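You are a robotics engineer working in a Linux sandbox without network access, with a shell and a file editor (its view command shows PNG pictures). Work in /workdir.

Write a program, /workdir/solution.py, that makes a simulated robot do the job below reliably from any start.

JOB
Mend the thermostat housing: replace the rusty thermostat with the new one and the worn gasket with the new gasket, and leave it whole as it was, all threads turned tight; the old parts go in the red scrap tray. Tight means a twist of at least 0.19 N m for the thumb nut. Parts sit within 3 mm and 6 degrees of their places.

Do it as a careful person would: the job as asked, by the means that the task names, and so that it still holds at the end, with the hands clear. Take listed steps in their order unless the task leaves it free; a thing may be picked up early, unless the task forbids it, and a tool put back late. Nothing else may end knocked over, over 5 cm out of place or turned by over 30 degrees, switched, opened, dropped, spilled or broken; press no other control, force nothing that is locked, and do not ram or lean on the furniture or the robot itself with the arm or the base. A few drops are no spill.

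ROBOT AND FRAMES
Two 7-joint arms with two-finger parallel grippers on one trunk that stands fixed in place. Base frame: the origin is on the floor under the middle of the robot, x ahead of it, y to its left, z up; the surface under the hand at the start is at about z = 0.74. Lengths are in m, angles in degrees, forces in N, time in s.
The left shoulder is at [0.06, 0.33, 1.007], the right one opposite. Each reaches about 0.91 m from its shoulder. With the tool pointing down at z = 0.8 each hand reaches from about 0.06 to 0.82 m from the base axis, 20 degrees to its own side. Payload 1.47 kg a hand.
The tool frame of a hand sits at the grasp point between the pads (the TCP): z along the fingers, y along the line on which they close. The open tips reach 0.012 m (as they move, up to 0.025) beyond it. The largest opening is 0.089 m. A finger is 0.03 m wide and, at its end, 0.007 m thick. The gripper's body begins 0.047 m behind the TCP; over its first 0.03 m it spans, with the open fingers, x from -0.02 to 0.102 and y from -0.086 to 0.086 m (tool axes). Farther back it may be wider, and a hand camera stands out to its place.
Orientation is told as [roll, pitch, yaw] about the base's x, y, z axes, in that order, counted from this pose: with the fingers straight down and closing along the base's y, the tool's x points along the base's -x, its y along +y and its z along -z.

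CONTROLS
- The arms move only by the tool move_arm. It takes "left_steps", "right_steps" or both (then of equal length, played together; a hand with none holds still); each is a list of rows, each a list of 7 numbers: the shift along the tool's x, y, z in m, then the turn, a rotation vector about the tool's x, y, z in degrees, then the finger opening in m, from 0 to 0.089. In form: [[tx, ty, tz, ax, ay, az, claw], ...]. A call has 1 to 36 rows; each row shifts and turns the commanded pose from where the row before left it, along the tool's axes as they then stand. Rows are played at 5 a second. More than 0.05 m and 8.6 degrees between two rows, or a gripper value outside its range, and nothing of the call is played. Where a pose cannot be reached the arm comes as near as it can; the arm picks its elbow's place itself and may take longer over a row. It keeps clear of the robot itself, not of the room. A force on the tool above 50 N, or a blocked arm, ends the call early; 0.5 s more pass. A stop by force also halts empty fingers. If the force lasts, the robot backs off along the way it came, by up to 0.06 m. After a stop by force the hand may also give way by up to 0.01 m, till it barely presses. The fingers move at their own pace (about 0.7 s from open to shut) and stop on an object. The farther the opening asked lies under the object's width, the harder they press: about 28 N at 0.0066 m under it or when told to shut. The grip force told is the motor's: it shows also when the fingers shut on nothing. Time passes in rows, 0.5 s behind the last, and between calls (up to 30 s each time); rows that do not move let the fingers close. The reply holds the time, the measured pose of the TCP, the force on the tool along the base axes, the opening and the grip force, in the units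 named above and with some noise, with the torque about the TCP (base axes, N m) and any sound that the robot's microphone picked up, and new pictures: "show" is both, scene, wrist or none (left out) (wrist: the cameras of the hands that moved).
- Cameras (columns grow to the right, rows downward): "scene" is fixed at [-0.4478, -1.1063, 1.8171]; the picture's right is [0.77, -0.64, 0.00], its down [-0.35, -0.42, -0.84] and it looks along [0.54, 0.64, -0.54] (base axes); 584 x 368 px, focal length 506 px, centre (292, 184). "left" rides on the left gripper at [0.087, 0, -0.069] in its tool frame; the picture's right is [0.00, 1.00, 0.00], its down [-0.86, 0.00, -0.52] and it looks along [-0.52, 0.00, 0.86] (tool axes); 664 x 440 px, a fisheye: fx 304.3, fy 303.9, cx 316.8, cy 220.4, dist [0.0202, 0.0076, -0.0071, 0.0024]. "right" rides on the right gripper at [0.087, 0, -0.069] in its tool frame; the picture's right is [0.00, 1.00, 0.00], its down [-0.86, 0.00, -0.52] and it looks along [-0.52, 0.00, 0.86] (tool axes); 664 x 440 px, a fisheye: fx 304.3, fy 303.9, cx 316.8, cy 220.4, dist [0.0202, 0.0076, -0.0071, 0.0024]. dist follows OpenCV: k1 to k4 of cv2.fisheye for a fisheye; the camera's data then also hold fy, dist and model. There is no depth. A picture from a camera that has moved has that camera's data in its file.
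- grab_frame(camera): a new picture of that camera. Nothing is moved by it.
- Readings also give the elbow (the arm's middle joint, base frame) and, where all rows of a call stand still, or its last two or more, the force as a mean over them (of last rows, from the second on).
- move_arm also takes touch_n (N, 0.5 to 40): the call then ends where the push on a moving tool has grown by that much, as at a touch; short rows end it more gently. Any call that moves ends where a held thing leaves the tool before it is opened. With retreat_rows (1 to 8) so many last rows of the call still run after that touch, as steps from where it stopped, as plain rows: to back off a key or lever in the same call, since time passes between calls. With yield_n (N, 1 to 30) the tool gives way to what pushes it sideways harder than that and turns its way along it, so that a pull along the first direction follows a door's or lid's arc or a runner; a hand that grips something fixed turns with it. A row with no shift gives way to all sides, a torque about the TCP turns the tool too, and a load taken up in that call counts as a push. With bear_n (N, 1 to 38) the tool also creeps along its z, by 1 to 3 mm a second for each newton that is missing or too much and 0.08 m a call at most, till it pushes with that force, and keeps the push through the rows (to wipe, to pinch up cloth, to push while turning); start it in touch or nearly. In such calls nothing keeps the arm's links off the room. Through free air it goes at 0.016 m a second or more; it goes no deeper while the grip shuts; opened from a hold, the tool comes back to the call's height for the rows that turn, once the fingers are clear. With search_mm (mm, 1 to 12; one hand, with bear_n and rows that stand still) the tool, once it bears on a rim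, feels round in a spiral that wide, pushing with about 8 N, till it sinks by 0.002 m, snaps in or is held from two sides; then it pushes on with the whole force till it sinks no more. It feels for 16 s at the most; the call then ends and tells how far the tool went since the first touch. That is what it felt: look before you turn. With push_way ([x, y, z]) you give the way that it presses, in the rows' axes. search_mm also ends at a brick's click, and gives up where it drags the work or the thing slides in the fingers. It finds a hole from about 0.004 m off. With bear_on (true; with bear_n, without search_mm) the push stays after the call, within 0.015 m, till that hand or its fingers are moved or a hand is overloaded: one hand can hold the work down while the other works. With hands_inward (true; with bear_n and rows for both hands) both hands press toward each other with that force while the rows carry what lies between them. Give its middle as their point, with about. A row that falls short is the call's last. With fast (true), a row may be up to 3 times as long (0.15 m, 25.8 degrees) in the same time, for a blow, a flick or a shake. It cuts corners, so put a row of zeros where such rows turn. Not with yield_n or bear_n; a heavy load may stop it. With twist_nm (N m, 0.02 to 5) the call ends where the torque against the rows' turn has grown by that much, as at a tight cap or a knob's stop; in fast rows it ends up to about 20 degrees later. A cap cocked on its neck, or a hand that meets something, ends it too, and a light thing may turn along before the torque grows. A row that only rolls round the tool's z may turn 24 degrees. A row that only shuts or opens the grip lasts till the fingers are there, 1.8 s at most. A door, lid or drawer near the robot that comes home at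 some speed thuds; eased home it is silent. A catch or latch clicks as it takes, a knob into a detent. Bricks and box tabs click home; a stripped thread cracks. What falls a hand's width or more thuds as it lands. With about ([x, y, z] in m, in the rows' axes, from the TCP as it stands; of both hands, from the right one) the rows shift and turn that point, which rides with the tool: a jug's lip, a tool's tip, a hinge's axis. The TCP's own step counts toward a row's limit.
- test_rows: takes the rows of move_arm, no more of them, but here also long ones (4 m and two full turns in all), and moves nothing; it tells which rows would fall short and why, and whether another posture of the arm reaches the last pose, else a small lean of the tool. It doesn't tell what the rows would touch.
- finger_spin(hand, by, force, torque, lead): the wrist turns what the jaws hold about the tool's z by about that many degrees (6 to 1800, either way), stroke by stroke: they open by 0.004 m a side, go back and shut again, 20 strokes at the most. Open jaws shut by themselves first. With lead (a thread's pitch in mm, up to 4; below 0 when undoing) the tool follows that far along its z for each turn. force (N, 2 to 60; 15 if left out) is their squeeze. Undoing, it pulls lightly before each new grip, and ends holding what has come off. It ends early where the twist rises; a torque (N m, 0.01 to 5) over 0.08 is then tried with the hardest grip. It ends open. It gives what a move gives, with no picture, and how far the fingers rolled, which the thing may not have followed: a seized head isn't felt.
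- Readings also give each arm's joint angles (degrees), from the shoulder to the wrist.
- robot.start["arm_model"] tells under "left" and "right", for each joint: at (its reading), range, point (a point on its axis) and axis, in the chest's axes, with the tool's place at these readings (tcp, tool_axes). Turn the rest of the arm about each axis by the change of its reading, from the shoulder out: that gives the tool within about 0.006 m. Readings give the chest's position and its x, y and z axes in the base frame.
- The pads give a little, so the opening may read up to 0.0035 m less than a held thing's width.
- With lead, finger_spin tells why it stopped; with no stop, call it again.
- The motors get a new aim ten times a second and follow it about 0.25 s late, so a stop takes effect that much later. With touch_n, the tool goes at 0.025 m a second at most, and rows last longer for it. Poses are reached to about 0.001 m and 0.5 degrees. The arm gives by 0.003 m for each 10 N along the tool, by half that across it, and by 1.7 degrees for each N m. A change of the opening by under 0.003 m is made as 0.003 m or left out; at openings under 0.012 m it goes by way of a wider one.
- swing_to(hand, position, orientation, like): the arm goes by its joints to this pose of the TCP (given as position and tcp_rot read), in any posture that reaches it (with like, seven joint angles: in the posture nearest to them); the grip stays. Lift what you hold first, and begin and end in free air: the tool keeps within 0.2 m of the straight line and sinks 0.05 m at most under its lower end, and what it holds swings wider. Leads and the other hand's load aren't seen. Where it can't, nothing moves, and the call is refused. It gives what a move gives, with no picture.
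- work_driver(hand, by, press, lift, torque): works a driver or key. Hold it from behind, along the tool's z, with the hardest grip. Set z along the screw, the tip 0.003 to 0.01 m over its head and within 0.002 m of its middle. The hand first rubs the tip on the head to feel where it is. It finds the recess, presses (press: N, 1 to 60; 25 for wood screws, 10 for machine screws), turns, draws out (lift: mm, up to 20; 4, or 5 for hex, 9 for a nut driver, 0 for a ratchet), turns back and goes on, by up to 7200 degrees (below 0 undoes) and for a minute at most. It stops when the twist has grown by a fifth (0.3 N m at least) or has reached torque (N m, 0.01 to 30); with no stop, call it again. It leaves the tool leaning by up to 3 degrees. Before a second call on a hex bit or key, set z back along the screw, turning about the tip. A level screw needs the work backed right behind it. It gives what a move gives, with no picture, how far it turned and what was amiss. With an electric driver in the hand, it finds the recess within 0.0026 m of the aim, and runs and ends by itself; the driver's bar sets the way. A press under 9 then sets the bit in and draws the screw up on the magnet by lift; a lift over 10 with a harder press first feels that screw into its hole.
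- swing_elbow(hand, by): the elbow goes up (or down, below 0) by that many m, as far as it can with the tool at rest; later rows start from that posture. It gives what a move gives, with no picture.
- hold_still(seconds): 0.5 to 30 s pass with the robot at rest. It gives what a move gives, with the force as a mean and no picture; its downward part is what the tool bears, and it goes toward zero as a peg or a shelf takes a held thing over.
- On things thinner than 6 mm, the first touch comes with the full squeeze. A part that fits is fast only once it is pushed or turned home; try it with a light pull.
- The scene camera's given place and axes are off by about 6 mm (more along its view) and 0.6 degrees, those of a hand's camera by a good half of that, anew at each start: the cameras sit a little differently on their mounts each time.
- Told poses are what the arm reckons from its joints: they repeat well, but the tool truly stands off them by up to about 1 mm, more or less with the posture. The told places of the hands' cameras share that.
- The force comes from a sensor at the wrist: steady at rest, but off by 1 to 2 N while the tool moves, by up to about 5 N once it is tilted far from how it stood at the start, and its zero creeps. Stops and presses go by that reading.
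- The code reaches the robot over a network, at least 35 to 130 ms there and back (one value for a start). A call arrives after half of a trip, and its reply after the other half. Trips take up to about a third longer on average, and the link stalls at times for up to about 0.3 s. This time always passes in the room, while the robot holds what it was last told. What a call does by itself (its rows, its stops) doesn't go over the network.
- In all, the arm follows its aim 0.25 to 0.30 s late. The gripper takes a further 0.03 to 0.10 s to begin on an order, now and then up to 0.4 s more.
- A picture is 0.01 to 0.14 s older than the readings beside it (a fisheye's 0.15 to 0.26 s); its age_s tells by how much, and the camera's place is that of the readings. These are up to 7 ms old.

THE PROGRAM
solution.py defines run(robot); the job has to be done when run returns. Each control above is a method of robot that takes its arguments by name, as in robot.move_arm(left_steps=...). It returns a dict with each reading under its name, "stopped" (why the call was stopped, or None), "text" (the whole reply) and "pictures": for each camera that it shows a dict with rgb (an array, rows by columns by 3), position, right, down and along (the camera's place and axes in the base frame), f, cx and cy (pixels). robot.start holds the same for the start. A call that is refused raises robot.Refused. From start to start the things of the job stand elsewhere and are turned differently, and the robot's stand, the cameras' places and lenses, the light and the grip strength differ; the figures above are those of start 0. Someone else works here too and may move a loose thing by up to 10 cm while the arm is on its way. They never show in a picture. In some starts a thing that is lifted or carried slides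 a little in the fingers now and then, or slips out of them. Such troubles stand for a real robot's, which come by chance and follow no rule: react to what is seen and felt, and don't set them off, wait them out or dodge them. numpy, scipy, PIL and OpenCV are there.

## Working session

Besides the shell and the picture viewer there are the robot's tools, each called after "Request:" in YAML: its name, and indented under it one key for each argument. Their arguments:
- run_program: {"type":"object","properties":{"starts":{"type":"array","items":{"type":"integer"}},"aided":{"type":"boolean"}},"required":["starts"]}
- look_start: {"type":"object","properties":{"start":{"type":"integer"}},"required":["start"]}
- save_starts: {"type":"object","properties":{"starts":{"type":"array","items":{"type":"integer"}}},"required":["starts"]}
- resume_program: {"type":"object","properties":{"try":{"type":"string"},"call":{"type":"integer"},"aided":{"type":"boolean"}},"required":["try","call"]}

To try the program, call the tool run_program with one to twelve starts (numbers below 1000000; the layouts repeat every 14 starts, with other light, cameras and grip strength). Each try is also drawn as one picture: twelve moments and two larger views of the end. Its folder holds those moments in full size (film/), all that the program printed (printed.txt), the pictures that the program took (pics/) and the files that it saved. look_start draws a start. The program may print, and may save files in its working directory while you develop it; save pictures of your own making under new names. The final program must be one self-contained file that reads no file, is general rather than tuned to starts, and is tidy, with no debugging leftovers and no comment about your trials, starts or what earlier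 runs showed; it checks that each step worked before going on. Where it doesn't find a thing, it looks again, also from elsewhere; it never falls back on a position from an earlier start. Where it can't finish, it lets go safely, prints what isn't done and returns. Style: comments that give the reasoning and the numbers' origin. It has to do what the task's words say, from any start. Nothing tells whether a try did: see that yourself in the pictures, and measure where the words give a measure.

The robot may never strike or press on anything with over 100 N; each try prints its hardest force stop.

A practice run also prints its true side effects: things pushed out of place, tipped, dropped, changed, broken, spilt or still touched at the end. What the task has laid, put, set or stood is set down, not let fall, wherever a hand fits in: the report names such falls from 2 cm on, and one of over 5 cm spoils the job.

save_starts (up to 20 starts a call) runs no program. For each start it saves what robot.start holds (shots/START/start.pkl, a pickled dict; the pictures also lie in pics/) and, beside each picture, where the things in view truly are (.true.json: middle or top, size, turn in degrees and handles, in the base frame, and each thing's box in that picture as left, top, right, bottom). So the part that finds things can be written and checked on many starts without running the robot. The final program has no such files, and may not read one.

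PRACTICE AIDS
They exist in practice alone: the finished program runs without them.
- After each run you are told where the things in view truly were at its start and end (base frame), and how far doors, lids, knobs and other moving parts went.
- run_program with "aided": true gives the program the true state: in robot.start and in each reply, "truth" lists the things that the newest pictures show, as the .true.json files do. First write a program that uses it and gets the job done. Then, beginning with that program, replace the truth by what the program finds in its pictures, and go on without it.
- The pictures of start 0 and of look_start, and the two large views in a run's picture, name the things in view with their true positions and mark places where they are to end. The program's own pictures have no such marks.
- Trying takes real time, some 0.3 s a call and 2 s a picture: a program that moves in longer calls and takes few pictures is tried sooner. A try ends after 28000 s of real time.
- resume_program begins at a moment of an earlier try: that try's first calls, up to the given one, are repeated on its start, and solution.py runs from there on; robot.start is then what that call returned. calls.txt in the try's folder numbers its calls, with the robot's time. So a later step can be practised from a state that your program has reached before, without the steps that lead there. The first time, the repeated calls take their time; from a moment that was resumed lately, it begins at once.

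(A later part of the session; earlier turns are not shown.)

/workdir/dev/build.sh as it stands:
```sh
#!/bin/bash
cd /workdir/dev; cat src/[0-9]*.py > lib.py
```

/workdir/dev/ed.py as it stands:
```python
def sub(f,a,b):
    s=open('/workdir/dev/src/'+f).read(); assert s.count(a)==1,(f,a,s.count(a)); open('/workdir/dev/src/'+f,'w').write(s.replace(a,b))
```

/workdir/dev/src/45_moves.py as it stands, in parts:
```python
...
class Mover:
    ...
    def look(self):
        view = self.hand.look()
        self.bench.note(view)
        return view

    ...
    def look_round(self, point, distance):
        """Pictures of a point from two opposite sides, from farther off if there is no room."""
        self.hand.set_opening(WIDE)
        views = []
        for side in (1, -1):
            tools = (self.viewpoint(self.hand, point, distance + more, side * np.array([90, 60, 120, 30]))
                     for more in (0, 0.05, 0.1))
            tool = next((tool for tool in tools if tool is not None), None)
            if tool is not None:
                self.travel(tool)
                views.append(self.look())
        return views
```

View /workdir/runs/043_start251/film.png

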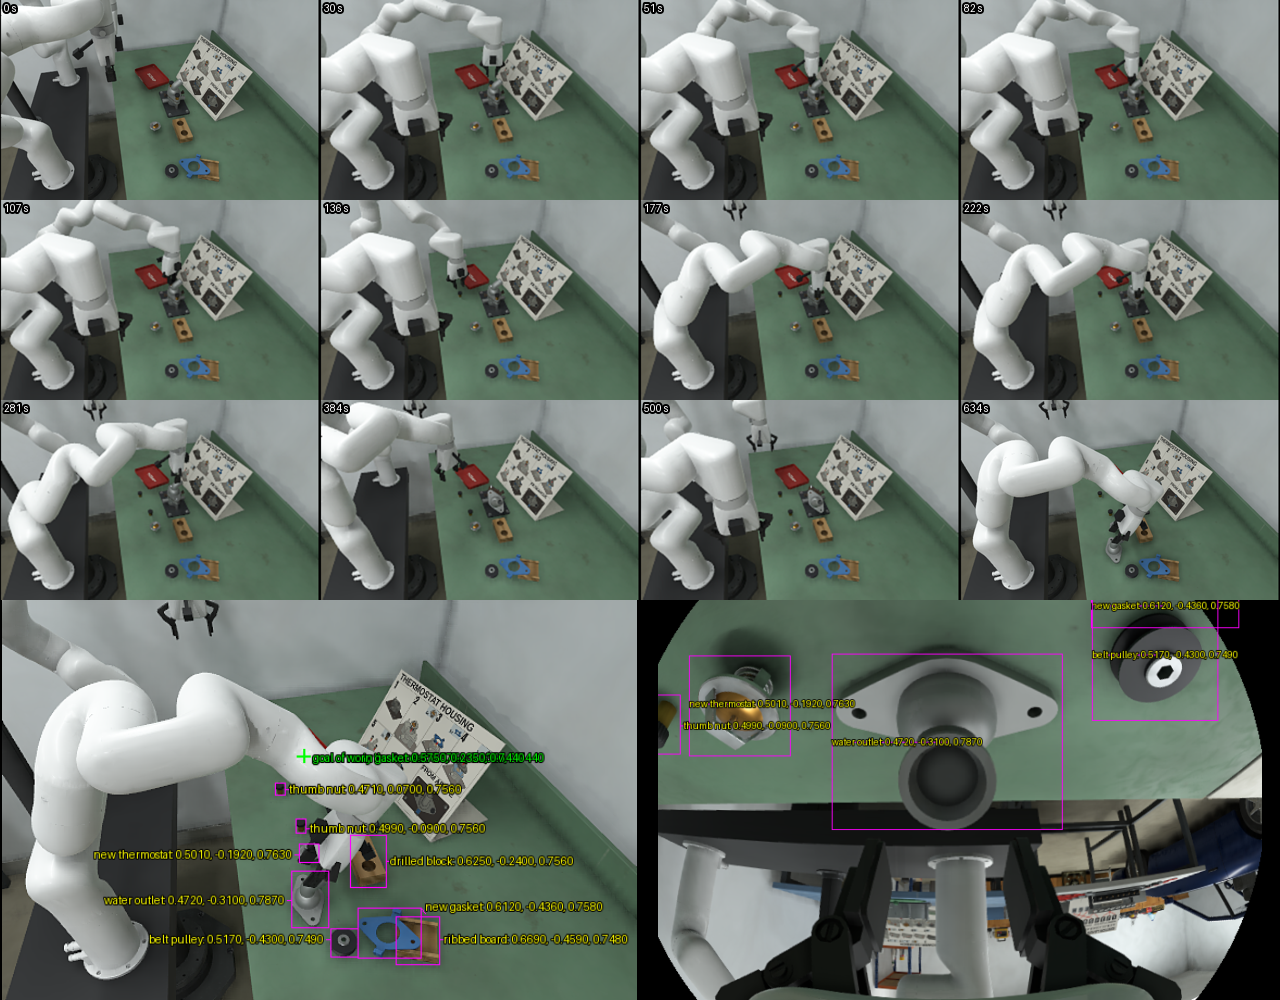

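```bash
cd /workdir/dev; cp -r src src_bak7; (timeout 1500 python3 t51.py 0 2 > /tmp/t51a.txt 2>&1 &) ; (timeout 1500 python3 t51.py 1 2 > /tmp/t51b.txt 2>&1 &) ; cat src/00_head.py src/10_shapes.py src/17_gripper.py; sed -n 1,22p src/15_models.py
```

```text
"""Mend the thermostat housing.

The two thumb nuts and the water outlet are taken off and stood on bare bench. The worn
gasket and the rusty thermostat go into the scrap tray, the new ones into the housing.
Then the outlet goes back on, and the nuts are turned tight and tried once more.

Every thing has a model of convex pieces, whose edges are fitted to the pictures of the
hand cameras. The same models tell which hand and grip reach a part, and by which way.
A part is looked at before it is taken, in the fingers, and after it is let go, and the
last stretch of every approach is made by touch. A part that slipped or was moved is
searched for, stood up again if need be, and taken anew.
"""

from collections import namedtuple
from contextlib import suppress
from functools import lru_cache, partial
from itertools import chain, islice

import cv2
import numpy as np
from scipy.spatial import ConvexHull
from scipy.spatial.transform import Rotation

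MM = 0.001
BENCH = 0.74  # height of the bench top, from the job's description
X, Y, Z = np.eye(3)


class Trouble(Exception):
    """A step that could not be done; the text says why."""


class Mishap(Trouble):
    """A step that went wrong in a way that another try may mend."""


class Refusal(Mishap):
    """A move that the robot did not begin."""


# ---------------------------------------------------------------------------
# Poses: 4 x 4 matrices, lengths in m, angles in degrees
# ---------------------------------------------------------------------------

def unit(v):
    return v / (np.linalg.norm(v, axis=-1, keepdims=True) + 1e-12)


def turn(vector):
    return Rotation.from_rotvec(vector, degrees=True).as_matrix()


def turn_vector(matrix):
    return Rotation.from_matrix(matrix).as_rotvec(degrees=True)


def pose(place=(0, 0, 0), axes=None):
    result = np.eye(4)
    result[:3, 3] = place
    if axes is not None:
        result[:3, :3] = axes
    return result


def inverse(frame):
    return pose(-frame[:3, :3].T @ frame[:3, 3], frame[:3, :3].T)


def carry_points(frame, points):
    return points @ frame[:3, :3].T + frame[:3, 3]


def shifted(frame, by):
    return pose(frame[:3, 3] + by, frame[:3, :3])


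def angle_between(a, b):
    return np.degrees(np.arctan2(np.linalg.norm(np.cross(a, b)), np.dot(a, b)))


def swing_between(a, b):
    """The rotation vector of the shortest turn that takes direction a to b."""
    return unit(np.cross(a, b)) * angle_between(a, b)


def nudged(frame, change, about):
    """frame shifted by change[:3] and turned by change[3:], along and about the axes of `about`."""
    return about @ pose(change[:3], turn(change[3:])) @ inverse(about) @ frame


def spun(yaw, place=(0, 0, 0)):
    return pose(place, turn(Z * yaw))


def apart(frame, other):
    """How far two poses differ, in m and in degrees."""
    return np.linalg.norm((frame - other)[:3, 3]), np.linalg.norm(turn_vector(frame[:3, :3].T @ other[:3, :3]))


def tilt_of(frame):
    return angle_between(frame[:3, 2], Z)


def low_side(frame):
    """Toward which side a pose is tilted, as a yaw in its own axes."""
    return np.degrees(np.arctan2(-frame[2, 1], -frame[2, 0]))


# ---------------------------------------------------------------------------
# Shapes: every thing is a few convex pieces, given in mm
# ---------------------------------------------------------------------------

def ring(radius, x=0.0, y=0.0, corners=32):
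    a = np.arange(corners) * 2 * np.pi / corners
    return np.column_stack([x + radius * np.cos(a), y + radius * np.sin(a)])


def level(outline, z):
    return np.column_stack([outline, np.full(len(outline), z)])


def prism(outline, low, high):
    return np.vstack([level(outline, low), level(outline, high)])


def box(xs, ys, zs):
    return np.array([(x, y, z) for x in xs for y in ys for z in zs], float)


def rounded(half_x, half_y, radius):
    return np.vstack([ring(radius, sx * (half_x - radius), sy * (half_y - radius), 16)
                      for sx in (-1, 1) for sy in (-1, 1)])


class Piece:
    """The convex hull of some points, less round holes (x, y, radius) along z.

    A piece without a colour is only roughly known: it hides things and is kept
    clear of, but its edges are not looked for."""

    def __init__(self, points, colour=None, holes=()):
        self.points = np.asarray(points, float) * MM
        self.colour = colour
        self.holes = np.array(holes, float).reshape(-1, 3) * MM
        self.hull = ConvexHull(self.points)
        self.planes = np.unique(self.hull.equations.round(7), axis=0)
        self.middle = (self.points.min(0) + self.points.max(0)) / 2
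        self.radius = np.linalg.norm(self.points - self.middle, axis=1).max()

    def gap(self, points):
        """How far points lie outside (never overrated); below 0 inside."""
        return (points @ self.planes[:, :3].T + self.planes[:, 3]).max(1)

    def hides(self, points, eye):
        """Which of the points this piece covers as seen from eye."""
        ray = eye - points
        near = np.linalg.norm(np.cross(unit(ray), self.middle - points), axis=1) < self.radius
        start, ray = points[near], ray[near]
        # 0.1 mm of slack keeps a point on the surface from hiding itself.
        depth = start @ self.planes[:, :3].T + self.planes[:, 3] + 0.1 * MM
        rate = ray @ self.planes[:, :3].T
        reach = -depth / np.where(np.abs(rate) < 1e-12, 1e-12, rate)
        enter = np.where(rate <= -1e-12, reach, 0).max(1, initial=0)
        leave = np.where(rate > -1e-12, reach, 1).min(1, initial=1)
        hit = enter < leave
        for x, y, radius in self.holes:
            ends = [start[:, :2] + t[:, None] * ray[:, :2] - (x, y) for t in (enter, leave)]
            hit &= np.maximum(*(np.linalg.norm(e, axis=1) for e in ends)) > radius + 0.1 * MM
        near[near] = hit
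        return near

    def edges(self, step):
        """Rows of: point on an edge, its direction, the normals of its two faces, length."""
        rows = []
        normals = self.hull.equations[:, :3]
        for face, neighbours in enumerate(self.hull.neighbors):
            for corner, other in enumerate(neighbours):
                if other > face and normals[face] @ normals[other] < 0.9999:
                    a, b = self.points[np.delete(self.hull.simplices[face], corner)]
                    length = np.linalg.norm(b - a)
                    count = max(1, round(length / step))
                    rows += [[*(a + (b - a) * (k + 0.5) / count), *unit(b - a),
                              *normals[face], *normals[other], length / count] for k in range(count)]
        for x, y, radius in self.holes:
            count = max(16, round(2 * np.pi * radius / step))
            for out in level(ring(1, corners=count), 0):
                for z, side in ((self.points[:, 2].min(), -1), (self.points[:, 2].max(), 1)):
                    rows.append([*((x, y, z) + radius * out), *np.cross(Z, out),
                                 *(side * Z), *-out, 2 * np.pi * radius / count])
        return np.array(rows)


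# Edge points that a camera sees, in the thing's frame. out points across the
# edge, away from the thing; rim marks the edges with background behind them.
Edges = namedtuple("Edges", "point out length colour rim")


def pick_edges(edges, which):
    return Edges(*(field[which] for field in edges))


class Shape:
    def __init__(self, pieces, step=2.5, creases=True):
        self.pieces, self.creases = pieces, creases
        self.points = np.vstack([piece.points for piece in pieces])
        self.middle = (self.points.min(0) + self.points.max(0)) / 2
        self.radius = np.linalg.norm(self.points - self.middle, axis=1).max()
        self.wire = np.vstack([self.points] + [piece.edges(6 * MM)[:, :3] for piece in pieces])
        rows, colours = [np.zeros((0, 13))], []
        for piece in pieces:
            if piece.colour:
                found = piece.edges(step * MM)
                # Where pieces of one colour join there is no edge to be seen.
                for other in pieces:
                    if other is not piece and other.colour == piece.colour:
                        found = found[other.gap(found[:, :3]) > 0.05 * MM]
                rows.append(found)
                colours += [piece.colour] * len(found)
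        self.rows, self.colours = np.vstack(rows), np.array(colours)

    def gap(self, points):
        """How near the nearest of the points comes; more than 3 cm is told as 3 cm."""
        near = points[np.linalg.norm(points - self.middle, axis=1) < self.radius + 0.03]
        return min(piece.gap(near).min(initial=0.03) for piece in self.pieces)

    def hides(self, points, eye):
        return np.any([piece.hides(points, eye) for piece in self.pieces], axis=0)

    def seen_from(self, eye):
        point, along, one, two = (self.rows[:, k:k + 3] for k in (0, 3, 6, 9))
        sight = eye - point
        facing = [(normal * sight).sum(1) > 0 for normal in (one, two)]
        rim = facing[0] != facing[1]
        # Faces that meet at over 30 degrees make a crease; the rest are facets of a curve.
        shown = rim | (facing[0] & facing[1] & ((one * two).sum(1) < 0.87) & self.creases)
        shown[shown] = ~self.hides(point[shown], eye)
        out = unit(np.cross(along, sight))
        out *= np.where((out * (one + two)).sum(1) < 0, -1, 1)[:, None]
        length = self.rows[:, 12] * np.linalg.norm(np.cross(along, unit(sight)), axis=1)
        return pick_edges(Edges(point, out, length, self.colours, rim), shown)


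def clearance(shape, frame, others):
    """The least gap to others, a list of (shape, frame). Where convex pieces meet, an edge of one enters the other."""
    gaps = [0.03]
    for other, where in others:
        into = inverse(where) @ frame
        if np.linalg.norm(carry_points(into, shape.middle) - other.middle) < shape.radius + other.radius + 0.03:
            gaps += [other.gap(carry_points(into, shape.wire)), shape.gap(carry_points(inverse(into), other.wire))]
    return min(gaps)


def finger_tip(opening):
    """How far the tips reach beyond the TCP: 12 mm when open, 25 mm when shut, along an arc."""
    return np.interp(opening, (0, 0.02, 0.035, 0.06, 0.075, 0.089), (0.025, 0.025, 0.024, 0.0205, 0.017, 0.012))


def finger_boxes(opening):
    """Corners of the fingers and their links in the tool frame."""
    tip, half = finger_tip(opening) / MM, opening / 2 / MM
    # From the tip back: half width, thickness, and the stretch that has them.
    stretches = ((15, 7, 0, 18), (15, 11, 18, 38), (19, 19, 38, 55), (19, 34, 55, 72))
    return [box((-x, x), (side * half, side * (half + thick)), (tip - near, tip - far)) * MM
            for side in (-1, 1) for x, thick, near, far in stretches]


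# Behind the fingers, as one hand's camera sees the other hand: the body, the finger links,
# a box on its back, the camera on its stalk, and the wrist with its bulge to any side.
BODY = Shape([Piece(np.vstack([box((-22, 28), (-52, 52), (-45,)), box((-37, 37), (-52, 52), (-150,))])),
              Piece(box((-14, 14), (-88, 88), (-47, -92))),
              Piece(box((-58, -30), (-20, 20), (-78, -122))),
              Piece(np.vstack([box((70, 104), (-20, 20), (-50, -98)), box((35,), (-6, 6), (-128,))])),
              Piece(np.vstack([level(ring(55, corners=12), -150), prism(ring(115, corners=12), -270, -220),
                               level(ring(55, corners=12), -300)]))])


@lru_cache
def gripper(opening):
    return Shape([Piece(corners / MM) for corners in finger_boxes(opening)] + BODY.pieces)


def open_fingers():
    """The outline of the wide open fingers: blade, pad, and the links that hide the rest."""
    pieces = []
    for s in (-1, 1):
        pieces += [Piece(box((-16.06, 16.06), (s * 45, s * 51.35), (10, -26)), "black"),
                   Piece(box((-13.77, 13.77), (s * 44, s * 45), (10.55, -26)), "black"),
                   Piece(box((-20, 20), (s * 50, s * 64), (-4, -60))),
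                   Piece(box((-20, 20), (s * 43, s * 64), (-23, -60)))]
    return Shape(pieces, step=1, creases=False)


FINGERS = open_fingers()


# The sizes below were measured in pictures of the hand cameras. The housing's
# origin is on the bench under its bore, a part's in the middle of its underside;
# in place, all have the housing's axes: studs along y, spout toward x.
STUD = 54


def flange(inset=0.0):
    return np.vstack([ring(38 - inset, corners=48), ring(15 - inset, 0, STUD), ring(15 - inset, 0, -STUD)])


def lathe(*steps):
    return np.vstack([level(ring(radius, corners=48), z) for radius, z in steps])


def pipe(radius, stations, colour):
    """A bent pipe through stations (x, z, lean from upright)."""
    circles = [level(ring(radius), 0) @ turn(Y * lean).T + (x, 0, z) for x, z, lean in stations]
    return [Piece(np.vstack(pair), colour) for pair in zip(circles, circles[1:])]
```

```bash
cd /workdir/dev; cat src/20_view.py src/30_hand.py
```

```text
# ---------------------------------------------------------------------------
# Pictures
# ---------------------------------------------------------------------------

def ramp(value, low, high):
    return np.clip((value - low) / (high - low), 0, 1)


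def sample(image, pixels):
    """The image's values at pixels (any shape, last axis column and row)."""
    flat = pixels.reshape(-1, 2).astype(np.float32)
    grid = np.resize(flat, (len(flat) // 1024 + 1, 1024, 2))
    values = cv2.remap(image, grid, None, cv2.INTER_LINEAR, borderMode=cv2.BORDER_REPLICATE)
    return values.reshape(-1, *image.shape[2:])[:len(flat)].reshape(pixels.shape[:-1] + image.shape[2:])


class Mount:
    """How a camera sits on its mount, as a correction to its told pose."""

    def __init__(self, picture, tool):
        self.place = carry_points(inverse(tool), np.array(picture["position"]))
        self.change = np.zeros(6)


class View:
    """A picture of a hand's camera."""

    def __init__(self, picture, mount, tool, opening):
        self.picture, self.mount, self.tool = picture, mount, tool
        axes = np.array([picture["right"], picture["down"], picture["along"]], float).T
        # The place is reckoned from the TCP's reading, as that is what moves are aimed by.
        self.told = pose(carry_points(tool, mount.place), Rotation.from_matrix(axes).as_matrix())
        self.rgb = cv2.GaussianBlur(picture["rgb"].astype(np.float32), (0, 0), 0.8)
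        self.clear = self.find_clear(opening)
        self.colours = self.find_colours()
        # Square roots of brightness: the grain is then about as strong in dark as in light.
        self.tone = np.sqrt(self.rgb)
        # Without the display gamma of 2.2, blur leaves an edge in its place.
        self.light = cv2.GaussianBlur(picture["rgb"].astype(np.float32) ** 2.2, (0, 0), 0.6)

    def camera(self):
        return nudged(self.told, self.mount.change, self.told)

    def project(self, points):
        """Pixels of points of the base frame, by OpenCV's fisheye model."""
        x, y, z = np.moveaxis(carry_points(inverse(self.camera()), points), -1, 0)
        radius = np.hypot(x, y) + 1e-12
        angle = np.arctan2(radius, z)
        k, square = self.picture["dist"], np.minimum(angle, 1.3) ** 2
        bent = angle * (1 + square * (k[0] + square * (k[1] + square * (k[2] + square * k[3])))) / radius
        return np.stack([self.picture["cx"] + self.picture["f"] * bent * x,
                         self.picture["cy"] + self.picture["fy"] * bent * y], -1)

    def pixel_size(self, point):
        return np.linalg.norm(point - self.told[:3, 3]) / self.picture["f"]

    def find_clear(self, opening):
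        """1 where neither the lens's black rim nor the gripper is in the picture."""
        rows, columns = self.rgb.shape[:2]
        clear = np.zeros((rows, columns), np.float32)
        centre = (round(self.picture["cx"]), round(self.picture["cy"]))
        cv2.circle(clear, centre, round(1.08 * self.picture["f"]), 1, -1)
        clear[:3], clear[-50:], clear[:, :3], clear[:, -3:] = 0, 0, 0, 0
        for corners in [] if opening is None else finger_boxes(opening):
            pixels = self.project(carry_points(self.tool, corners)).round().astype(np.int32)
            cv2.fillConvexPoly(clear, cv2.convexHull(pixels), 0)
        return cv2.erode(clear, np.ones((9, 9)))

    def find_colours(self):
        """For each colour, a map of how much the pixels look like it (0 to 1).

        Light and colour cast differ between cameras, so all is judged against the
        green of the bench, which fills most of any picture. Logarithms of ratios
        stay the same in a shadow; the 10 added tames the grain of dark pixels."""
        red, green, blue = np.moveaxis(np.log(self.rgb + 10), -1, 0)
        warm, cold, light = red - green, blue - green, (red + green + blue) / 3
        bench = (self.clear > 0) & (warm + cold < -0.25) & (cold < 0.1) & (warm < 0)
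        if not bench.any():
            raise Trouble("the bench is not in the picture")
        for _ in range(2):
            middle = [np.median(channel[bench]) for channel in (warm, cold, light)]
            bench = (self.clear > 0) & (np.hypot(warm - middle[0], cold - middle[1]) < 0.12)
        warm, cold, light = warm - middle[0], cold - middle[1], light - middle[2]
        # Measured (warm, cold): grey things (0.18, 0.16), the new gasket (-0.23, 0.52),
        # the tray (1.1, 0.1), brass (0.45, -0.45), wood (0.4, -0.16), rust (0.3 to 0.55, 0).
        thing = np.maximum(ramp(np.hypot(warm, cold), 0.10, 0.20), ramp(-light, 0.8, 1.1))
        grey = thing * ramp(np.hypot(warm - 0.18, cold - 0.16), 0.24, 0.14)
        red = ramp(warm, 0.7, 0.95)
        return {"bench": 1 - thing, "ground": np.maximum(1 - thing, red), "grey": grey, "red": red,
                "black": grey * ramp(light, 0.0, -0.3),
                "blue": ramp(cold - warm, 0.25, 0.55),
                "brass": ramp(-cold, 0.15, 0.35),
                "rust": thing * (1 - red) * ramp(warm - cold, 0.1, 0.25) * ramp(light, 0.0, -0.3)}


# ---------------------------------------------------------------------------
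# The arms
# ---------------------------------------------------------------------------

DOWN = np.diag([-1.0, 1.0, -1.0])  # the tool's axes at roll, pitch and yaw 0
WIDE, SHUT = 0.089, 0.0
STILL = np.zeros(6)


def tool_down(place, yaw):
    return pose(place, turn(Z * yaw) @ DOWN)


def backed(tool, by):
    return shifted(tool, -by * tool[:3, 2])


def lifted(tool, by):
    """The tool moved as straight up as it can go along its pads."""
    return shifted(tool, by * unit(Z - tool[2, 1] * tool[:3, 1]))


class Arm:
    """The joints of one arm, from robot.start["arm_model"]."""

    def __init__(self, start, name):
        model = start["arm_model"][name]
        self.side = 1 if name == "left" else -1
        chest = pose(start["chest position"], np.array(start["chest axes"]).T)
        self.at, self.range = np.array(model["at"]), np.array(model["range"])
        self.points = carry_points(chest, np.array(model["point"]))
        self.axes = unit(np.array(model["axis"]) @ chest[:3, :3].T)
        self.home = chest @ pose(model["tcp"], Rotation.from_matrix(np.array(model["tool_axes"]).T).as_matrix())
        self.shoulder = self.points[0]

    def chain(self, joints):
        """The tool's pose at these joint angles, and each joint's point and axis."""
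        moved, points, axes = np.eye(4), [], []
        for point, axis, spin in zip(self.points, self.axes, turn(self.axes * (joints - self.at)[:, None])):
            points.append(carry_points(moved, point))
            axes.append(moved[:3, :3] @ axis)
            moved = moved @ pose(point - spin @ point, spin)
        return moved @ self.home, np.array(points), np.array(axes)

    def posture(self, tool, spare=1):
        """Joint angles for a tool pose with the elbow up, or None if out of reach.

        The third joint sets the elbow. It is turned aside only where the last joint
        would otherwise stand at its stop. Plans keep some reach to spare, as things
        turn out to be a little off; the move itself (spare 0) may use it up."""
        out = tool[:3, 3] - 0.247 * tool[:3, 2] - self.shoulder  # the wrist is 0.247 m behind the TCP
        if not 0.27 + 0.03 * spare < np.linalg.norm(out) < 0.73:
            return None
        heading = np.degrees(np.arctan2(out[1], out[0]))
        wound = np.degrees(np.arctan2(-out @ tool[:3, 1], -out @ tool[:3, 0])) % 360 - 180
        free = [0, 1, 3, 4, 5, 6]
        for elbow in (0, 25, -25):
            joints = np.array([-self.side * heading, 20, elbow, 90, 0, 70, self.side * wound])
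            for _ in range(15):
                now, points, axes = self.chain(joints)
                miss = np.r_[tool[:3, 3] - now[:3, 3], np.radians(turn_vector(tool[:3, :3] @ now[:3, :3].T))]
                if np.abs(miss).max() < 1e-4:
                    break
                rates = np.hstack([np.cross(axes, now[:3, 3] - points), axes])[free].T
                step = np.degrees(np.linalg.lstsq(rates, miss, rcond=None)[0])
                joints[free] += step / max(1, np.abs(step).max() / 25)
            else:
                return None
            joints[6] = (joints[6] + 180) % 360 - 180
            # The elbow is straight near 25 degrees and the wrist at 0: both are stayed away from.
            if joints[3] < 34 + 5 * spare or joints[5] < 7 + 8 * spare:
                return None
            if np.all((joints > self.range[:, 0] + 4) & (joints < self.range[:, 1] - 4)):
                return joints
        return None

    def roll_room(self, joints, way):
        """How far the tool can roll (way 1 screws in, -1 out) till the last joint is 17 degrees off its stop."""
        if joints is None:
            return -np.inf
        tool, _, axes = self.chain(joints)
        return self.range[6, 1] - 17 - way * np.sign(axes[6] @ tool[:3, 2]) * joints[6]


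class Hand:
    """One arm in motion. It keeps track of the commanded pose, from which all rows count."""

    def __init__(self, robot, name, readings):
        self.robot, self.name, self.readings = robot, name, readings
        self.arm = Arm(robot.start, name)
        self.mount = Mount(robot.start["pictures"][name], self.tool())
        self.aim = self.tool()
        self.opening = WIDE
        self.part = self.grip = self.held = None  # what it holds, how, and its pose in the tool's frame
        self.housing = None  # where this arm reckons the housing to be; the arms differ by up to 1 mm

    def read(self, what):
        return np.array(self.readings[f"{self.name}_{what}"], float)

    def tool(self):
        axes = Rotation.from_euler("xyz", self.read("tcp_rot"), degrees=True).as_matrix()
        return pose(self.read("position"), axes @ DOWN)

    def call(self, control, **options):
        """Any control; True if it was stopped early. It keeps up with where a held part is."""
        try:
            reply = getattr(self.robot, control)(**options)
        except self.robot.Refused as refusal:
            self.aim = self.tool()
            raise Refusal(f"a move was refused ({refusal})") from None
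        self.readings.update(reply)
        if reply["stopped"]:
            self.aim = self.tool()
        if self.part:
            self.part.frame = self.tool() @ self.held
            if not self.gripping():
                part, self.part, self.aim = self.part, None, self.tool()
                part.lose()
                part.slipped = True
                raise Mishap("it slipped out of the fingers")
        return bool(reply["stopped"])

    def gripping(self):
        """The pads give by up to 3.5 mm; empty jaws go on to the opening asked."""
        return abs(self.read("width") - self.grip.width) < 5 * MM

    def play(self, rows, **options):
        """Play rows (shift, turn and, if it differs from the present one, opening); True if stopped early."""
        steps = [[float(value) for value in (*row, self.opening)[:7]] for row in rows]
        for first in range(0, len(steps), 36):
            for row in steps[first:first + 36]:
                self.aim = self.aim @ pose(row[:3], turn(row[3:6]))
            if self.call("move_arm", **{f"{self.name}_steps": steps[first:first + 36]}, **options):
                return True
        return False

    def set_opening(self, opening):
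        if opening != self.opening:
            self.opening = opening
            self.play([STILL])

    def rows_to(self, goal, step=0.02):
        change = inverse(self.aim) @ goal
        shift, spin = change[:3, 3], turn_vector(change[:3, :3])
        count = max(1, int(np.ceil(max(np.linalg.norm(shift) / step, np.linalg.norm(spin) / 8))))
        return [(*(turn(-spin * k / count) @ shift / count), *(spin / count)) for k in range(count)]

    def go(self, goal):
        if self.play(self.rows_to(goal)):
            raise Mishap("the hand met something")

    def feel(self, by, step, touch):
        """Shift in rows of `step` until the push has grown by `touch` N; True at a touch."""
        return self.play(self.rows_to(shifted(self.aim, by), step), touch_n=touch)

    def slide(self, by):
        """Feel along the fingers, if at all; True at a touch."""
        return by != 0 and self.feel(by * self.aim[:3, 2], 3 * MM, 5)

    def home_in(self, goal):
        """Take out the last millimetre. The joints stick and slip, so 70 % is corrected at a time."""
        self.play(self.rows_to(goal) + [STILL])
        for _ in range(3):
            tool = self.tool()
            miss, spin = (goal - tool)[:3, 3], turn_vector(goal[:3, :3] @ tool[:3, :3].T)
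            if np.linalg.norm(miss[:2]) < 0.3 * MM and np.linalg.norm(spin) < 0.3:
                break
            self.play(self.rows_to(nudged(self.aim, 0.7 * np.r_[miss, spin], pose(tool[:3, 3]))) + [STILL])

    def swing(self, goal, joints, splits=2):
        """A swing that strays far from the straight line is refused; it is then made in halves."""
        angles = Rotation.from_matrix(goal[:3, :3] @ DOWN).as_euler("xyz", degrees=True)
        try:
            if self.call("swing_to", hand=self.name, position=goal[:3, 3].tolist(),
                         orientation=angles.tolist(), like=joints.tolist()):
                raise Mishap("the arm was stopped on its way")
        except Refusal:
            if not splits:
                raise
            halfway = (self.read("joint angles") + joints) / 2
            self.swing(self.arm.chain(halfway)[0], halfway, splits - 1)
            self.swing(goal, joints, splits - 1)
        self.aim = goal

    def roll_room(self, way):
        return self.arm.roll_room(self.read("joint angles"), way)

    def look(self):
        """A picture. It is up to 0.26 s old, so the arm first gets time to come to rest."""
        self.play([STILL], show="wrist")
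        return self.view(self.read("width"))

    def view(self, opening):
        return View(self.readings["pictures"][self.name], self.mount, self.tool(), opening)


def roll_rows(angle, pitch=0.0):
    """Rows that roll the tool, at most 24 degrees each, and follow a thread."""
    count = max(1, int(np.ceil(abs(angle) / 24)))
    return [(0, 0, pitch * angle / count / 360, 0, 0, angle / count)] * count
```

```bash
cd /workdir/dev; python3 - <<'EOF'
from ed import sub
sub('45_moves.py','''        """Pictures of a point from two opposite sides, from farther off if there is no room."""
''','''        """Pictures of a point from two opposite sides, from farther off if there is no room.

        Where neither side is in reach, a picture from where the hand is has to do."""
''')
sub('45_moves.py','''                views.append(self.look())
        return views
''','''                views.append(self.look())
        return views or [self.look()]
''')
EOF
sleep 540; cat /tmp/t51a.txt /tmp/t51b.txt | awk '{print}' | python3 -c "
import sys,re
n=0
for l in sys.stdin:
    m=re.findall(r's(-?[\d.]+) err +(\S+) tilt +(-?\d+)',l)
    if len(m)==2:
        n+=1
        (s0,e0,t0),(s1,e1,t1)=[tuple(map(float,x)) for x in m]
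        if abs(s0-s1)>0.1 or abs(e0-e1)>3 or abs(t0-t1)>8: print(l.rstrip())
print(n)"
```

```text
031_start9/225r      water outlet      0 z 23 tilt 115 s0.34 err 844 tilt  90 10s | s0.41 err 858 tilt  89 10s
031_start4/370l      water outlet      0 z 794 tilt   6 s1.15 err   1 tilt   6  9s | s1.28 err   1 tilt   6 10s
031_start4/374l      water outlet      1 z 794 tilt   6 s1.19 err   0 tilt   6  5s | s1.32 err   1 tilt   6  5s
90
```

```bash
cd /workdir/dev; ./build.sh; python3 fake.py 0 0 3 9; awk 'length>120' src/*.py; cp lib.py ../solution.py; rm -rf src_bak7; cp -r src src_bak7; cd ..; python3 -c "import solution"; python3 -m pyflakes solution.py 2>/dev/null; wc -l solution.py; grep -n "open(\|pickle\|truth\|print(" solution.py
```

```text
start 0 ok 15.2s swings 42
start 3 ok 15.7s swings 43
start 9 ok 13.2s swings 41
1912 solution.py
1730:                print(f"{name}: {mishap}; trying again")
1903:            print("The housing is mended.")
1905:            print(f"Stopped, because {trouble}. Not done: {'; '.join(words for words, _ in steps)}.")
```

Request:
run_program:
  starts: [324,325,326,327,328,329,330,331,332,333,334,335]

```text
start 324: the program ran to its end; ended at 796 s after 424 calls; force stops 0; side effects: none; picture: runs/044_start324/film.png
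truly, at the start (base frame, m): new thermostat middle [0.466, -0.072, 0.763], turned -80.0 degrees; new gasket middle [0.661, -0.432, 0.756], turned -80.0 degrees; water outlet middle [0.65, 0.02, 0.855], turned -90.0 degrees; thumb nut middle [0.645, 0.074, 0.834], turned -90.0 degrees; thumb nut middle [0.645, -0.034, 0.834], turned -90.0 degrees; worn gasket middle [0.645, 0.02, 0.81], turned -90.0 degrees; red scrap tray top [0.777, 0.227, 0.744], turned -84.0 degrees; drilled block middle [0.625, -0.19, 0.756], turned -90.0 degrees
truly, at the end (base frame, m): new gasket middle [0.645, 0.02, 0.81], turned -90.0 degrees; water outlet middle [0.65, 0.02, 0.855], turned -90.0 degrees; thumb nut middle [0.645, 0.074, 0.834], turned -62.0 degrees; thumb nut middle [0.645, -0.034, 0.834], turned 90.0 degrees; rusty thermostat middle [0.754, 0.154, 0.767], turned -54.0 degrees; worn gasket middle [0.775, 0.255, 0.75], turned -84.0 degrees; red scrap tray top [0.777, 0.227, 0.744], turned -84.0 degrees; belt pulley middle [0.517, -0.38, 0.749], turned -92.0 degrees
The housing is mended.

start 325: the program ran to its end; ended at 749 s after 418 calls; force stops 0; side effects: none; picture: runs/044_start325/film.png
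truly, at the start (base frame, m): new thermostat middle [0.647, -0.119, 0.763], turned -93.0 degrees; new gasket middle [0.344, -0.305, 0.756], turned 22.0 degrees; water outlet middle [0.55, -0.03, 0.855], turned -90.0 degrees; thumb nut middle [0.545, 0.024, 0.834], turned -90.0 degrees; thumb nut middle [0.545, -0.084, 0.834], turned -90.0 degrees; worn gasket middle [0.545, -0.03, 0.81], turned -90.0 degrees; red scrap tray top [0.575, 0.211, 0.744], turned -126.0 degrees; belt pulley middle [0.302, -0.341, 0.749], turned -93.0 degrees; drilled block middle [0.525, -0.24, 0.756], turned -90.0 degrees
truly, at the end (base frame, m): new gasket middle [0.545, -0.029, 0.81], turned -90.0 degrees; water outlet middle [0.55, -0.03, 0.855], turned -90.0 degrees; thumb nut middle [0.545, 0.024, 0.834], turned 83.0 degrees; thumb nut middle [0.545, -0.084, 0.834], turned 74.0 degrees; rusty thermostat middle [0.558, 0.137, 0.767], turned -66.0 degrees; worn gasket middle [0.594, 0.235, 0.75], turned 53.0 degrees; red scrap tray top [0.575, 0.211, 0.744], turned -126.0 degrees; belt pulley middle [0.302, -0.341, 0.749], turned -93.0 degrees; ribbed board middle [0.54, -0.405, 0.748], turned -90.0 degrees
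The housing is mended.

start 326: the program ran to its end; ended at 822 s after 457 calls; force stops 0; side effects: none; picture: runs/044_start326/film.png
truly, at the start (base frame, m): new thermostat middle [0.485, 0.088, 0.763], turned -166.0 degrees; new gasket middle [0.628, -0.265, 0.757], turned -63.0 degrees; water outlet middle [0.6, 0.17, 0.855], turned -90.0 degrees; thumb nut middle [0.595, 0.224, 0.834], turned -90.0 degrees; thumb nut middle [0.595, 0.116, 0.834], turned -90.0 degrees; worn gasket middle [0.595, 0.17, 0.81], turned -90.0 degrees; red scrap tray top [0.562, 0.42, 0.744], turned -50.0 degrees; drilled block middle [0.575, -0.04, 0.756], turned -90.0 degrees; belt pulley middle [0.467, -0.23, 0.749], turned -92.0 degrees; ribbed board middle [0.652, -0.212, 0.748], turned -67.0 degrees
truly, at the end (base frame, m): new gasket middle [0.595, 0.17, 0.81], turned -90.0 degrees; water outlet middle [0.599, 0.17, 0.855], turned -90.0 degrees; thumb nut middle [0.595, 0.224, 0.834], turned -4.0 degrees; thumb nut middle [0.595, 0.116, 0.834], turned 63.0 degrees; rusty thermostat middle [0.584, 0.347, 0.767], turned -81.0 degrees; worn gasket middle [0.545, 0.442, 0.75], turned -51.0 degrees; red scrap tray top [0.562, 0.42, 0.744], turned -50.0 degrees; red scrap tray middle [0.562, 0.42, 0.752], turned -50.0 degrees; belt pulley middle [0.467, -0.23, 0.749], turned -92.0 degrees
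new gasket: it slipped out of the fingers; trying again
The housing is mended.

start 327: the program ran to its end; ended at 800 s after 425 calls; force stops 0; side effects: none; picture: runs/044_start327/film.png
truly, at the start (base frame, m): new thermostat middle [0.611, -0.226, 0.763], turned -79.0 degrees; new gasket middle [0.596, -0.473, 0.757], turned 90.0 degrees; water outlet middle [0.55, -0.03, 0.855], turned -90.0 degrees; thumb nut middle [0.545, 0.024, 0.834], turned -90.0 degrees; thumb nut middle [0.545, -0.084, 0.834], turned -90.0 degrees; worn gasket middle [0.545, -0.03, 0.81], turned -90.0 degrees; red scrap tray top [0.61, 0.243, 0.744], turned -72.0 degrees; red scrap tray middle [0.61, 0.243, 0.752], turned -72.0 degrees
truly, at the end (base frame, m): new gasket middle [0.545, -0.03, 0.81], turned 90.0 degrees; water outlet middle [0.55, -0.03, 0.855], turned -90.0 degrees; thumb nut middle [0.545, 0.024, 0.834], turned 78.0 degrees; thumb nut middle [0.545, -0.084, 0.834], turned 110.0 degrees; rusty thermostat middle [0.604, 0.168, 0.767], turned -72.0 degrees; worn gasket middle [0.609, 0.273, 0.75], turned 108.0 degrees; red scrap tray top [0.61, 0.243, 0.744], turned -72.0 degrees; belt pulley middle [0.417, -0.43, 0.749], turned -92.0 degrees; ribbed board middle [0.555, -0.417, 0.748], turned -60.0 degrees
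The housing is mended.

start 328: the program ran to its end; ended at 800 s after 451 calls; force stops 0; side effects: none; picture: runs/044_start328/film.png
truly, at the start (base frame, m): new thermostat middle [0.466, 0.053, 0.763], turned 147.0 degrees; new gasket middle [0.678, -0.242, 0.757], turned 103.0 degrees; water outlet middle [0.65, 0.17, 0.855], turned -90.0 degrees; thumb nut middle [0.645, 0.224, 0.834], turned -90.0 degrees; thumb nut middle [0.645, 0.116, 0.834], turned -90.0 degrees; worn gasket middle [0.645, 0.17, 0.81], turned -90.0 degrees; red scrap tray top [0.751, 0.452, 0.744], turned -121.0 degrees
truly, at the end (base frame, m): new gasket middle [0.645, 0.17, 0.81], turned 90.0 degrees; water outlet middle [0.65, 0.17, 0.855], turned -90.0 degrees; thumb nut middle [0.645, 0.224, 0.834], turned -80.0 degrees; thumb nut middle [0.645, 0.116, 0.834], turned 61.0 degrees; rusty thermostat middle [0.761, 0.528, 0.767], turned -1.0 degrees; worn gasket middle [0.743, 0.424, 0.75], turned -121.0 degrees; red scrap tray top [0.751, 0.452, 0.744], turned -121.0 degrees
water outlet: it has been moved; trying again
The housing is mended.

start 329: the program ran to its end; ended at 857 s after 442 calls; force stops 0; side effects: none; picture: runs/044_start329/film.png
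truly, at the start (base frame, m): new thermostat middle [0.501, 0.038, 0.763], turned 118.0 degrees; new gasket middle [0.761, -0.246, 0.757], turned 158.0 degrees; water outlet middle [0.65, 0.17, 0.855], turned -90.0 degrees; thumb nut middle [0.645, 0.224, 0.834], turned -90.0 degrees; thumb nut middle [0.645, 0.116, 0.834], turned -90.0 degrees; worn gasket middle [0.645, 0.17, 0.81], turned -90.0 degrees; red scrap tray top [0.76, 0.404, 0.744], turned -112.0 degrees; drilled block middle [0.625, -0.04, 0.756], turned -90.0 degrees; belt pulley middle [0.517, -0.23, 0.749], turned -92.0 degrees
truly, at the end (base frame, m): new gasket middle [0.645, 0.169, 0.81], turned -90.0 degrees; water outlet middle [0.65, 0.171, 0.855], turned -90.0 degrees; thumb nut middle [0.645, 0.224, 0.834], turned -88.0 degrees; thumb nut middle [0.645, 0.116, 0.834], turned 15.0 degrees; rusty thermostat middle [0.757, 0.48, 0.767], turned -22.0 degrees; worn gasket middle [0.757, 0.375, 0.75], turned -113.0 degrees; red scrap tray top [0.76, 0.404, 0.744], turned -112.0 degrees
right thumb nut: the fingers missed it; trying again
The housing is mended.

start 330: the program ran to its end; ended at 783 s after 418 calls; force stops 0; side effects: none; picture: runs/044_start330/film.png
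truly, at the start (base frame, m): new thermostat middle [0.41, -0.083, 0.763], turned -2.0 degrees; new gasket middle [0.734, -0.363, 0.755], turned -59.0 degrees; water outlet middle [0.6, 0.07, 0.855], turned -90.0 degrees; thumb nut middle [0.595, 0.124, 0.834], turned -90.0 degrees; thumb nut middle [0.595, 0.016, 0.834], turned -90.0 degrees; worn gasket middle [0.595, 0.07, 0.81], turned -90.0 degrees; red scrap tray top [0.602, 0.318, 0.744], turned -77.0 degrees
truly, at the end (base frame, m): new gasket middle [0.596, 0.07, 0.81], turned -90.0 degrees; water outlet middle [0.6, 0.071, 0.855], turned -90.0 degrees; thumb nut middle [0.595, 0.124, 0.834], turned -113.0 degrees; thumb nut middle [0.595, 0.016, 0.834], turned 45.0 degrees; rusty thermostat middle [0.557, 0.38, 0.767], turned -47.0 degrees; worn gasket middle [0.611, 0.29, 0.75], turned -77.0 degrees; red scrap tray top [0.602, 0.318, 0.744], turned -77.0 degrees; belt pulley middle [0.467, -0.33, 0.749], turned -92.0 degrees
The housing is mended.

start 331: the program ran to its end; ended at 775 s after 426 calls; force stops 0; side effects: none; picture: runs/044_start331/film.png
truly, at the start (base frame, m): new thermostat middle [0.485, -0.356, 0.763], turned 122.0 degrees; new gasket middle [0.542, -0.5, 0.762], turned 105.0 degrees; water outlet middle [0.6, -0.03, 0.855], turned -90.0 degrees; thumb nut middle [0.595, 0.024, 0.834], turned -90.0 degrees; thumb nut middle [0.595, -0.084, 0.834], turned -90.0 degrees; worn gasket middle [0.595, -0.03, 0.81], turned -90.0 degrees; red scrap tray top [0.664, 0.198, 0.744], turned -54.0 degrees
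truly, at the end (base frame, m): new gasket middle [0.595, -0.031, 0.81], turned 90.0 degrees; water outlet middle [0.6, -0.03, 0.855], turned -90.0 degrees; thumb nut middle [0.595, 0.024, 0.834], turned 16.0 degrees; thumb nut middle [0.595, -0.084, 0.834], turned 28.0 degrees; rusty thermostat middle [0.681, 0.124, 0.767], turned -85.0 degrees; worn gasket middle [0.649, 0.222, 0.75], turned -54.0 degrees; red scrap tray top [0.664, 0.198, 0.744], turned -54.0 degrees; belt pulley middle [0.494, -0.5, 0.749], turned -69.0 degrees; ribbed board middle [0.597, -0.428, 0.748], turned -66.0 degrees
The housing is mended.

start 332: the program ran to its end; ended at 951 s after 524 calls; force stops 0; side effects: none; picture: runs/044_start332/film.png
truly, at the start (base frame, m): new thermostat middle [0.799, 0.015, 0.763], turned 5.0 degrees; new gasket middle [0.737, -0.276, 0.762], turned -70.0 degrees; water outlet middle [0.7, 0.12, 0.855], turned -90.0 degrees; thumb nut middle [0.695, 0.174, 0.834], turned -90.0 degrees; thumb nut middle [0.695, 0.066, 0.834], turned -90.0 degrees; worn gasket middle [0.695, 0.12, 0.81], turned -90.0 degrees; red scrap tray top [0.637, 0.387, 0.744], turned -100.0 degrees; belt pulley middle [0.567, -0.28, 0.749], turned -92.0 degrees
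truly, at the end (base frame, m): new gasket middle [0.695, 0.12, 0.81], turned 90.0 degrees; water outlet middle [0.7, 0.12, 0.855], turned -90.0 degrees; thumb nut middle [0.695, 0.174, 0.834], turned -116.0 degrees; thumb nut middle [0.695, 0.066, 0.834], turned 37.0 degrees; rusty thermostat middle [0.655, 0.312, 0.767], turned -69.0 degrees; worn gasket middle [0.643, 0.415, 0.75], turned -100.0 degrees; red scrap tray top [0.638, 0.387, 0.744], turned -100.0 degrees
new thermostat: it has been moved; trying again
new thermostat: it slipped out of the fingers; trying again
new gasket: it slipped out of the fingers; trying again
The housing is mended.

start 333: the program ran to its end; ended at 762 s after 421 calls; force stops 0; side effects: none; picture: runs/044_start333/film.png
truly, at the start (base frame, m): new thermostat middle [0.426, -0.1, 0.763], turned -71.0 degrees; new gasket middle [0.556, -0.389, 0.757], turned 34.0 degrees; water outlet middle [0.6, 0.02, 0.855], turned -90.0 degrees; thumb nut middle [0.595, 0.074, 0.834], turned -90.0 degrees; thumb nut middle [0.595, -0.034, 0.834], turned -90.0 degrees; worn gasket middle [0.595, 0.02, 0.81], turned -90.0 degrees; red scrap tray top [0.484, 0.298, 0.744], turned -59.0 degrees; red scrap tray middle [0.484, 0.298, 0.752], turned -59.0 degrees
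truly, at the end (base frame, m): new gasket middle [0.595, 0.02, 0.81], turned 90.0 degrees; water outlet middle [0.599, 0.02, 0.855], turned -90.0 degrees; thumb nut middle [0.595, 0.074, 0.834], turned -28.0 degrees; thumb nut middle [0.595, -0.034, 0.834], turned 73.0 degrees; rusty thermostat middle [0.474, 0.374, 0.767], turned -28.0 degrees; worn gasket middle [0.493, 0.271, 0.75], turned -59.0 degrees; red scrap tray top [0.484, 0.298, 0.744], turned -59.0 degrees; belt pulley middle [0.467, -0.38, 0.749], turned -92.0 degrees; red scrap tray middle [0.484, 0.298, 0.752], turned -59.0 degrees
water outlet: something lies where it was to go; trying again
The housing is mended.

start 334: the program ran to its end; ended at 800 s after 426 calls; force stops 0; side effects: none; picture: runs/044_start334/film.png
truly, at the start (base frame, m): new thermostat middle [0.449, 0.012, 0.763], turned -144.0 degrees; new gasket middle [0.802, -0.241, 0.757], turned 39.0 degrees; water outlet middle [0.7, 0.17, 0.855], turned -90.0 degrees; thumb nut middle [0.695, 0.224, 0.834], turned -90.0 degrees; thumb nut middle [0.695, 0.116, 0.834], turned -90.0 degrees; worn gasket middle [0.695, 0.17, 0.81], turned -90.0 degrees; red scrap tray top [0.643, 0.434, 0.744], turned -104.0 degrees; belt pulley middle [0.567, -0.23, 0.749], turned -92.0 degrees
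truly, at the end (base frame, m): new gasket middle [0.696, 0.17, 0.81], turned 90.0 degrees; water outlet middle [0.7, 0.17, 0.855], turned -90.0 degrees; thumb nut middle [0.695, 0.224, 0.834], turned -52.0 degrees; thumb nut middle [0.695, 0.116, 0.834], turned 66.0 degrees; rusty thermostat middle [0.654, 0.358, 0.767], turned -74.0 degrees; worn gasket middle [0.65, 0.462, 0.75], turned -104.0 degrees; red scrap tray top [0.643, 0.434, 0.744], turned -104.0 degrees
new gasket: it has been moved; trying again
right thumb nut: it has been moved; trying again
The housing is mended.

start 335: the program ran to its end; ended at 809 s after 434 calls; force stops 0; side effects: none; picture: runs/044_start335/film.png
truly, at the start (base frame, m): new thermostat middle [0.501, -0.192, 0.763], turned -157.0 degrees; new gasket middle [0.612, -0.436, 0.758], turned 137.0 degrees; water outlet middle [0.65, -0.03, 0.855], turned -90.0 degrees; thumb nut middle [0.645, 0.024, 0.834], turned -90.0 degrees; thumb nut middle [0.645, -0.084, 0.834], turned -90.0 degrees; worn gasket middle [0.645, -0.03, 0.81], turned -90.0 degrees; red scrap tray top [0.575, 0.235, 0.744], turned -75.0 degrees; red scrap tray middle [0.575, 0.235, 0.752], turned -75.0 degrees
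truly, at the end (base frame, m): new thermostat middle [0.646, -0.029, 0.798], turned -91.0 degrees; new gasket middle [0.645, -0.03, 0.81], turned 90.0 degrees; water outlet middle [0.65, -0.03, 0.855], turned -90.0 degrees; thumb nut middle [0.645, 0.024, 0.834], turned 14.0 degrees; thumb nut middle [0.645, -0.084, 0.834], turned 45.0 degrees; rusty thermostat middle [0.587, 0.31, 0.767], turned -45.0 degrees; worn gasket middle [0.582, 0.208, 0.75], turned -75.0 degrees; red scrap tray top [0.575, 0.235, 0.744], turned -75.0 degrees; belt pulley middle [0.517, -0.43, 0.749], turned -92.0 degrees
new thermostat: it slipped out of the fingers; trying again
The housing is mended.
```

```bash
cd /workdir/runs/044_start332; ls; ls pics | head -8; ls pics | wc -l; ls film; tail -5 calls.txt; cat pics/$(ls pics | grep json | tail -1); cat ../../dev/mont.py
```

```text
calls.txt
film
film.png
pics
printed.txt
solution.py
000_left.json
000_left.png
000_right.json
000_right.png
000_scene.json
000_scene.png
004_left.json
004_left.png
118
00_0s.png
01_42s.png
02_75s.png
03_115s.png
04_163s.png
05_229s.png
06_319s.png
07_443s.png
08_609s.png
09_713s.png
10_836s.png
11_951s.png
520 940.9 s move_arm
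521 941.9 s move_arm
522 944.6 s move_arm
523 945.6 s swing_to
524 951.3 s swing_to
{"position": [0.671, 0.1496, 0.9852], "right": [0.9648, 0.263, 0.0006], "down": [0.2248, -0.8255, 0.5177], "along": [0.1367, -0.4994, -0.8555], "f": 304.3, "cx": 316.8, "cy": 220.4, "fy": 303.9, "dist": [0.0202, 0.0076, -0.0071, 0.0024], "model": "fisheye", "age_s": 0.215}import sys,pickle,numpy as np,cv2
from PIL import Image
# usage: mont.py out cols scale files...
out=sys.argv[1];cols=int(sys.argv[2]);sc=float(sys.argv[3])
ims=[]
for f in sys.argv[4:]:
    im=pickle.load(open(f,'rb'))['pic']['rgb'] if f.endswith('pkl') else np.array(Image.open(f).convert('RGB'))
    im=cv2.resize(im,None,fx=sc,fy=sc,interpolation=cv2.INTER_CUBIC)
    cv2.putText(im,'/'.join(f.split('/')[-2:]),(5,18),0,0.55,(255,255,0),1)
    ims.append(im)
h=max(i.shape[0] for i in ims);w=max(i.shape[1] for i in ims)
rows=(len(ims)+cols-1)//cols
M=np.zeros((rows*h,cols*w,3),np.uint8)
for k,im in enumerate(ims): M[k//cols*h:k//cols*h+im.shape[0],k%cols*w:k%cols*w+im.shape[1]]=im
Image.fromarray(M).save(out)
```

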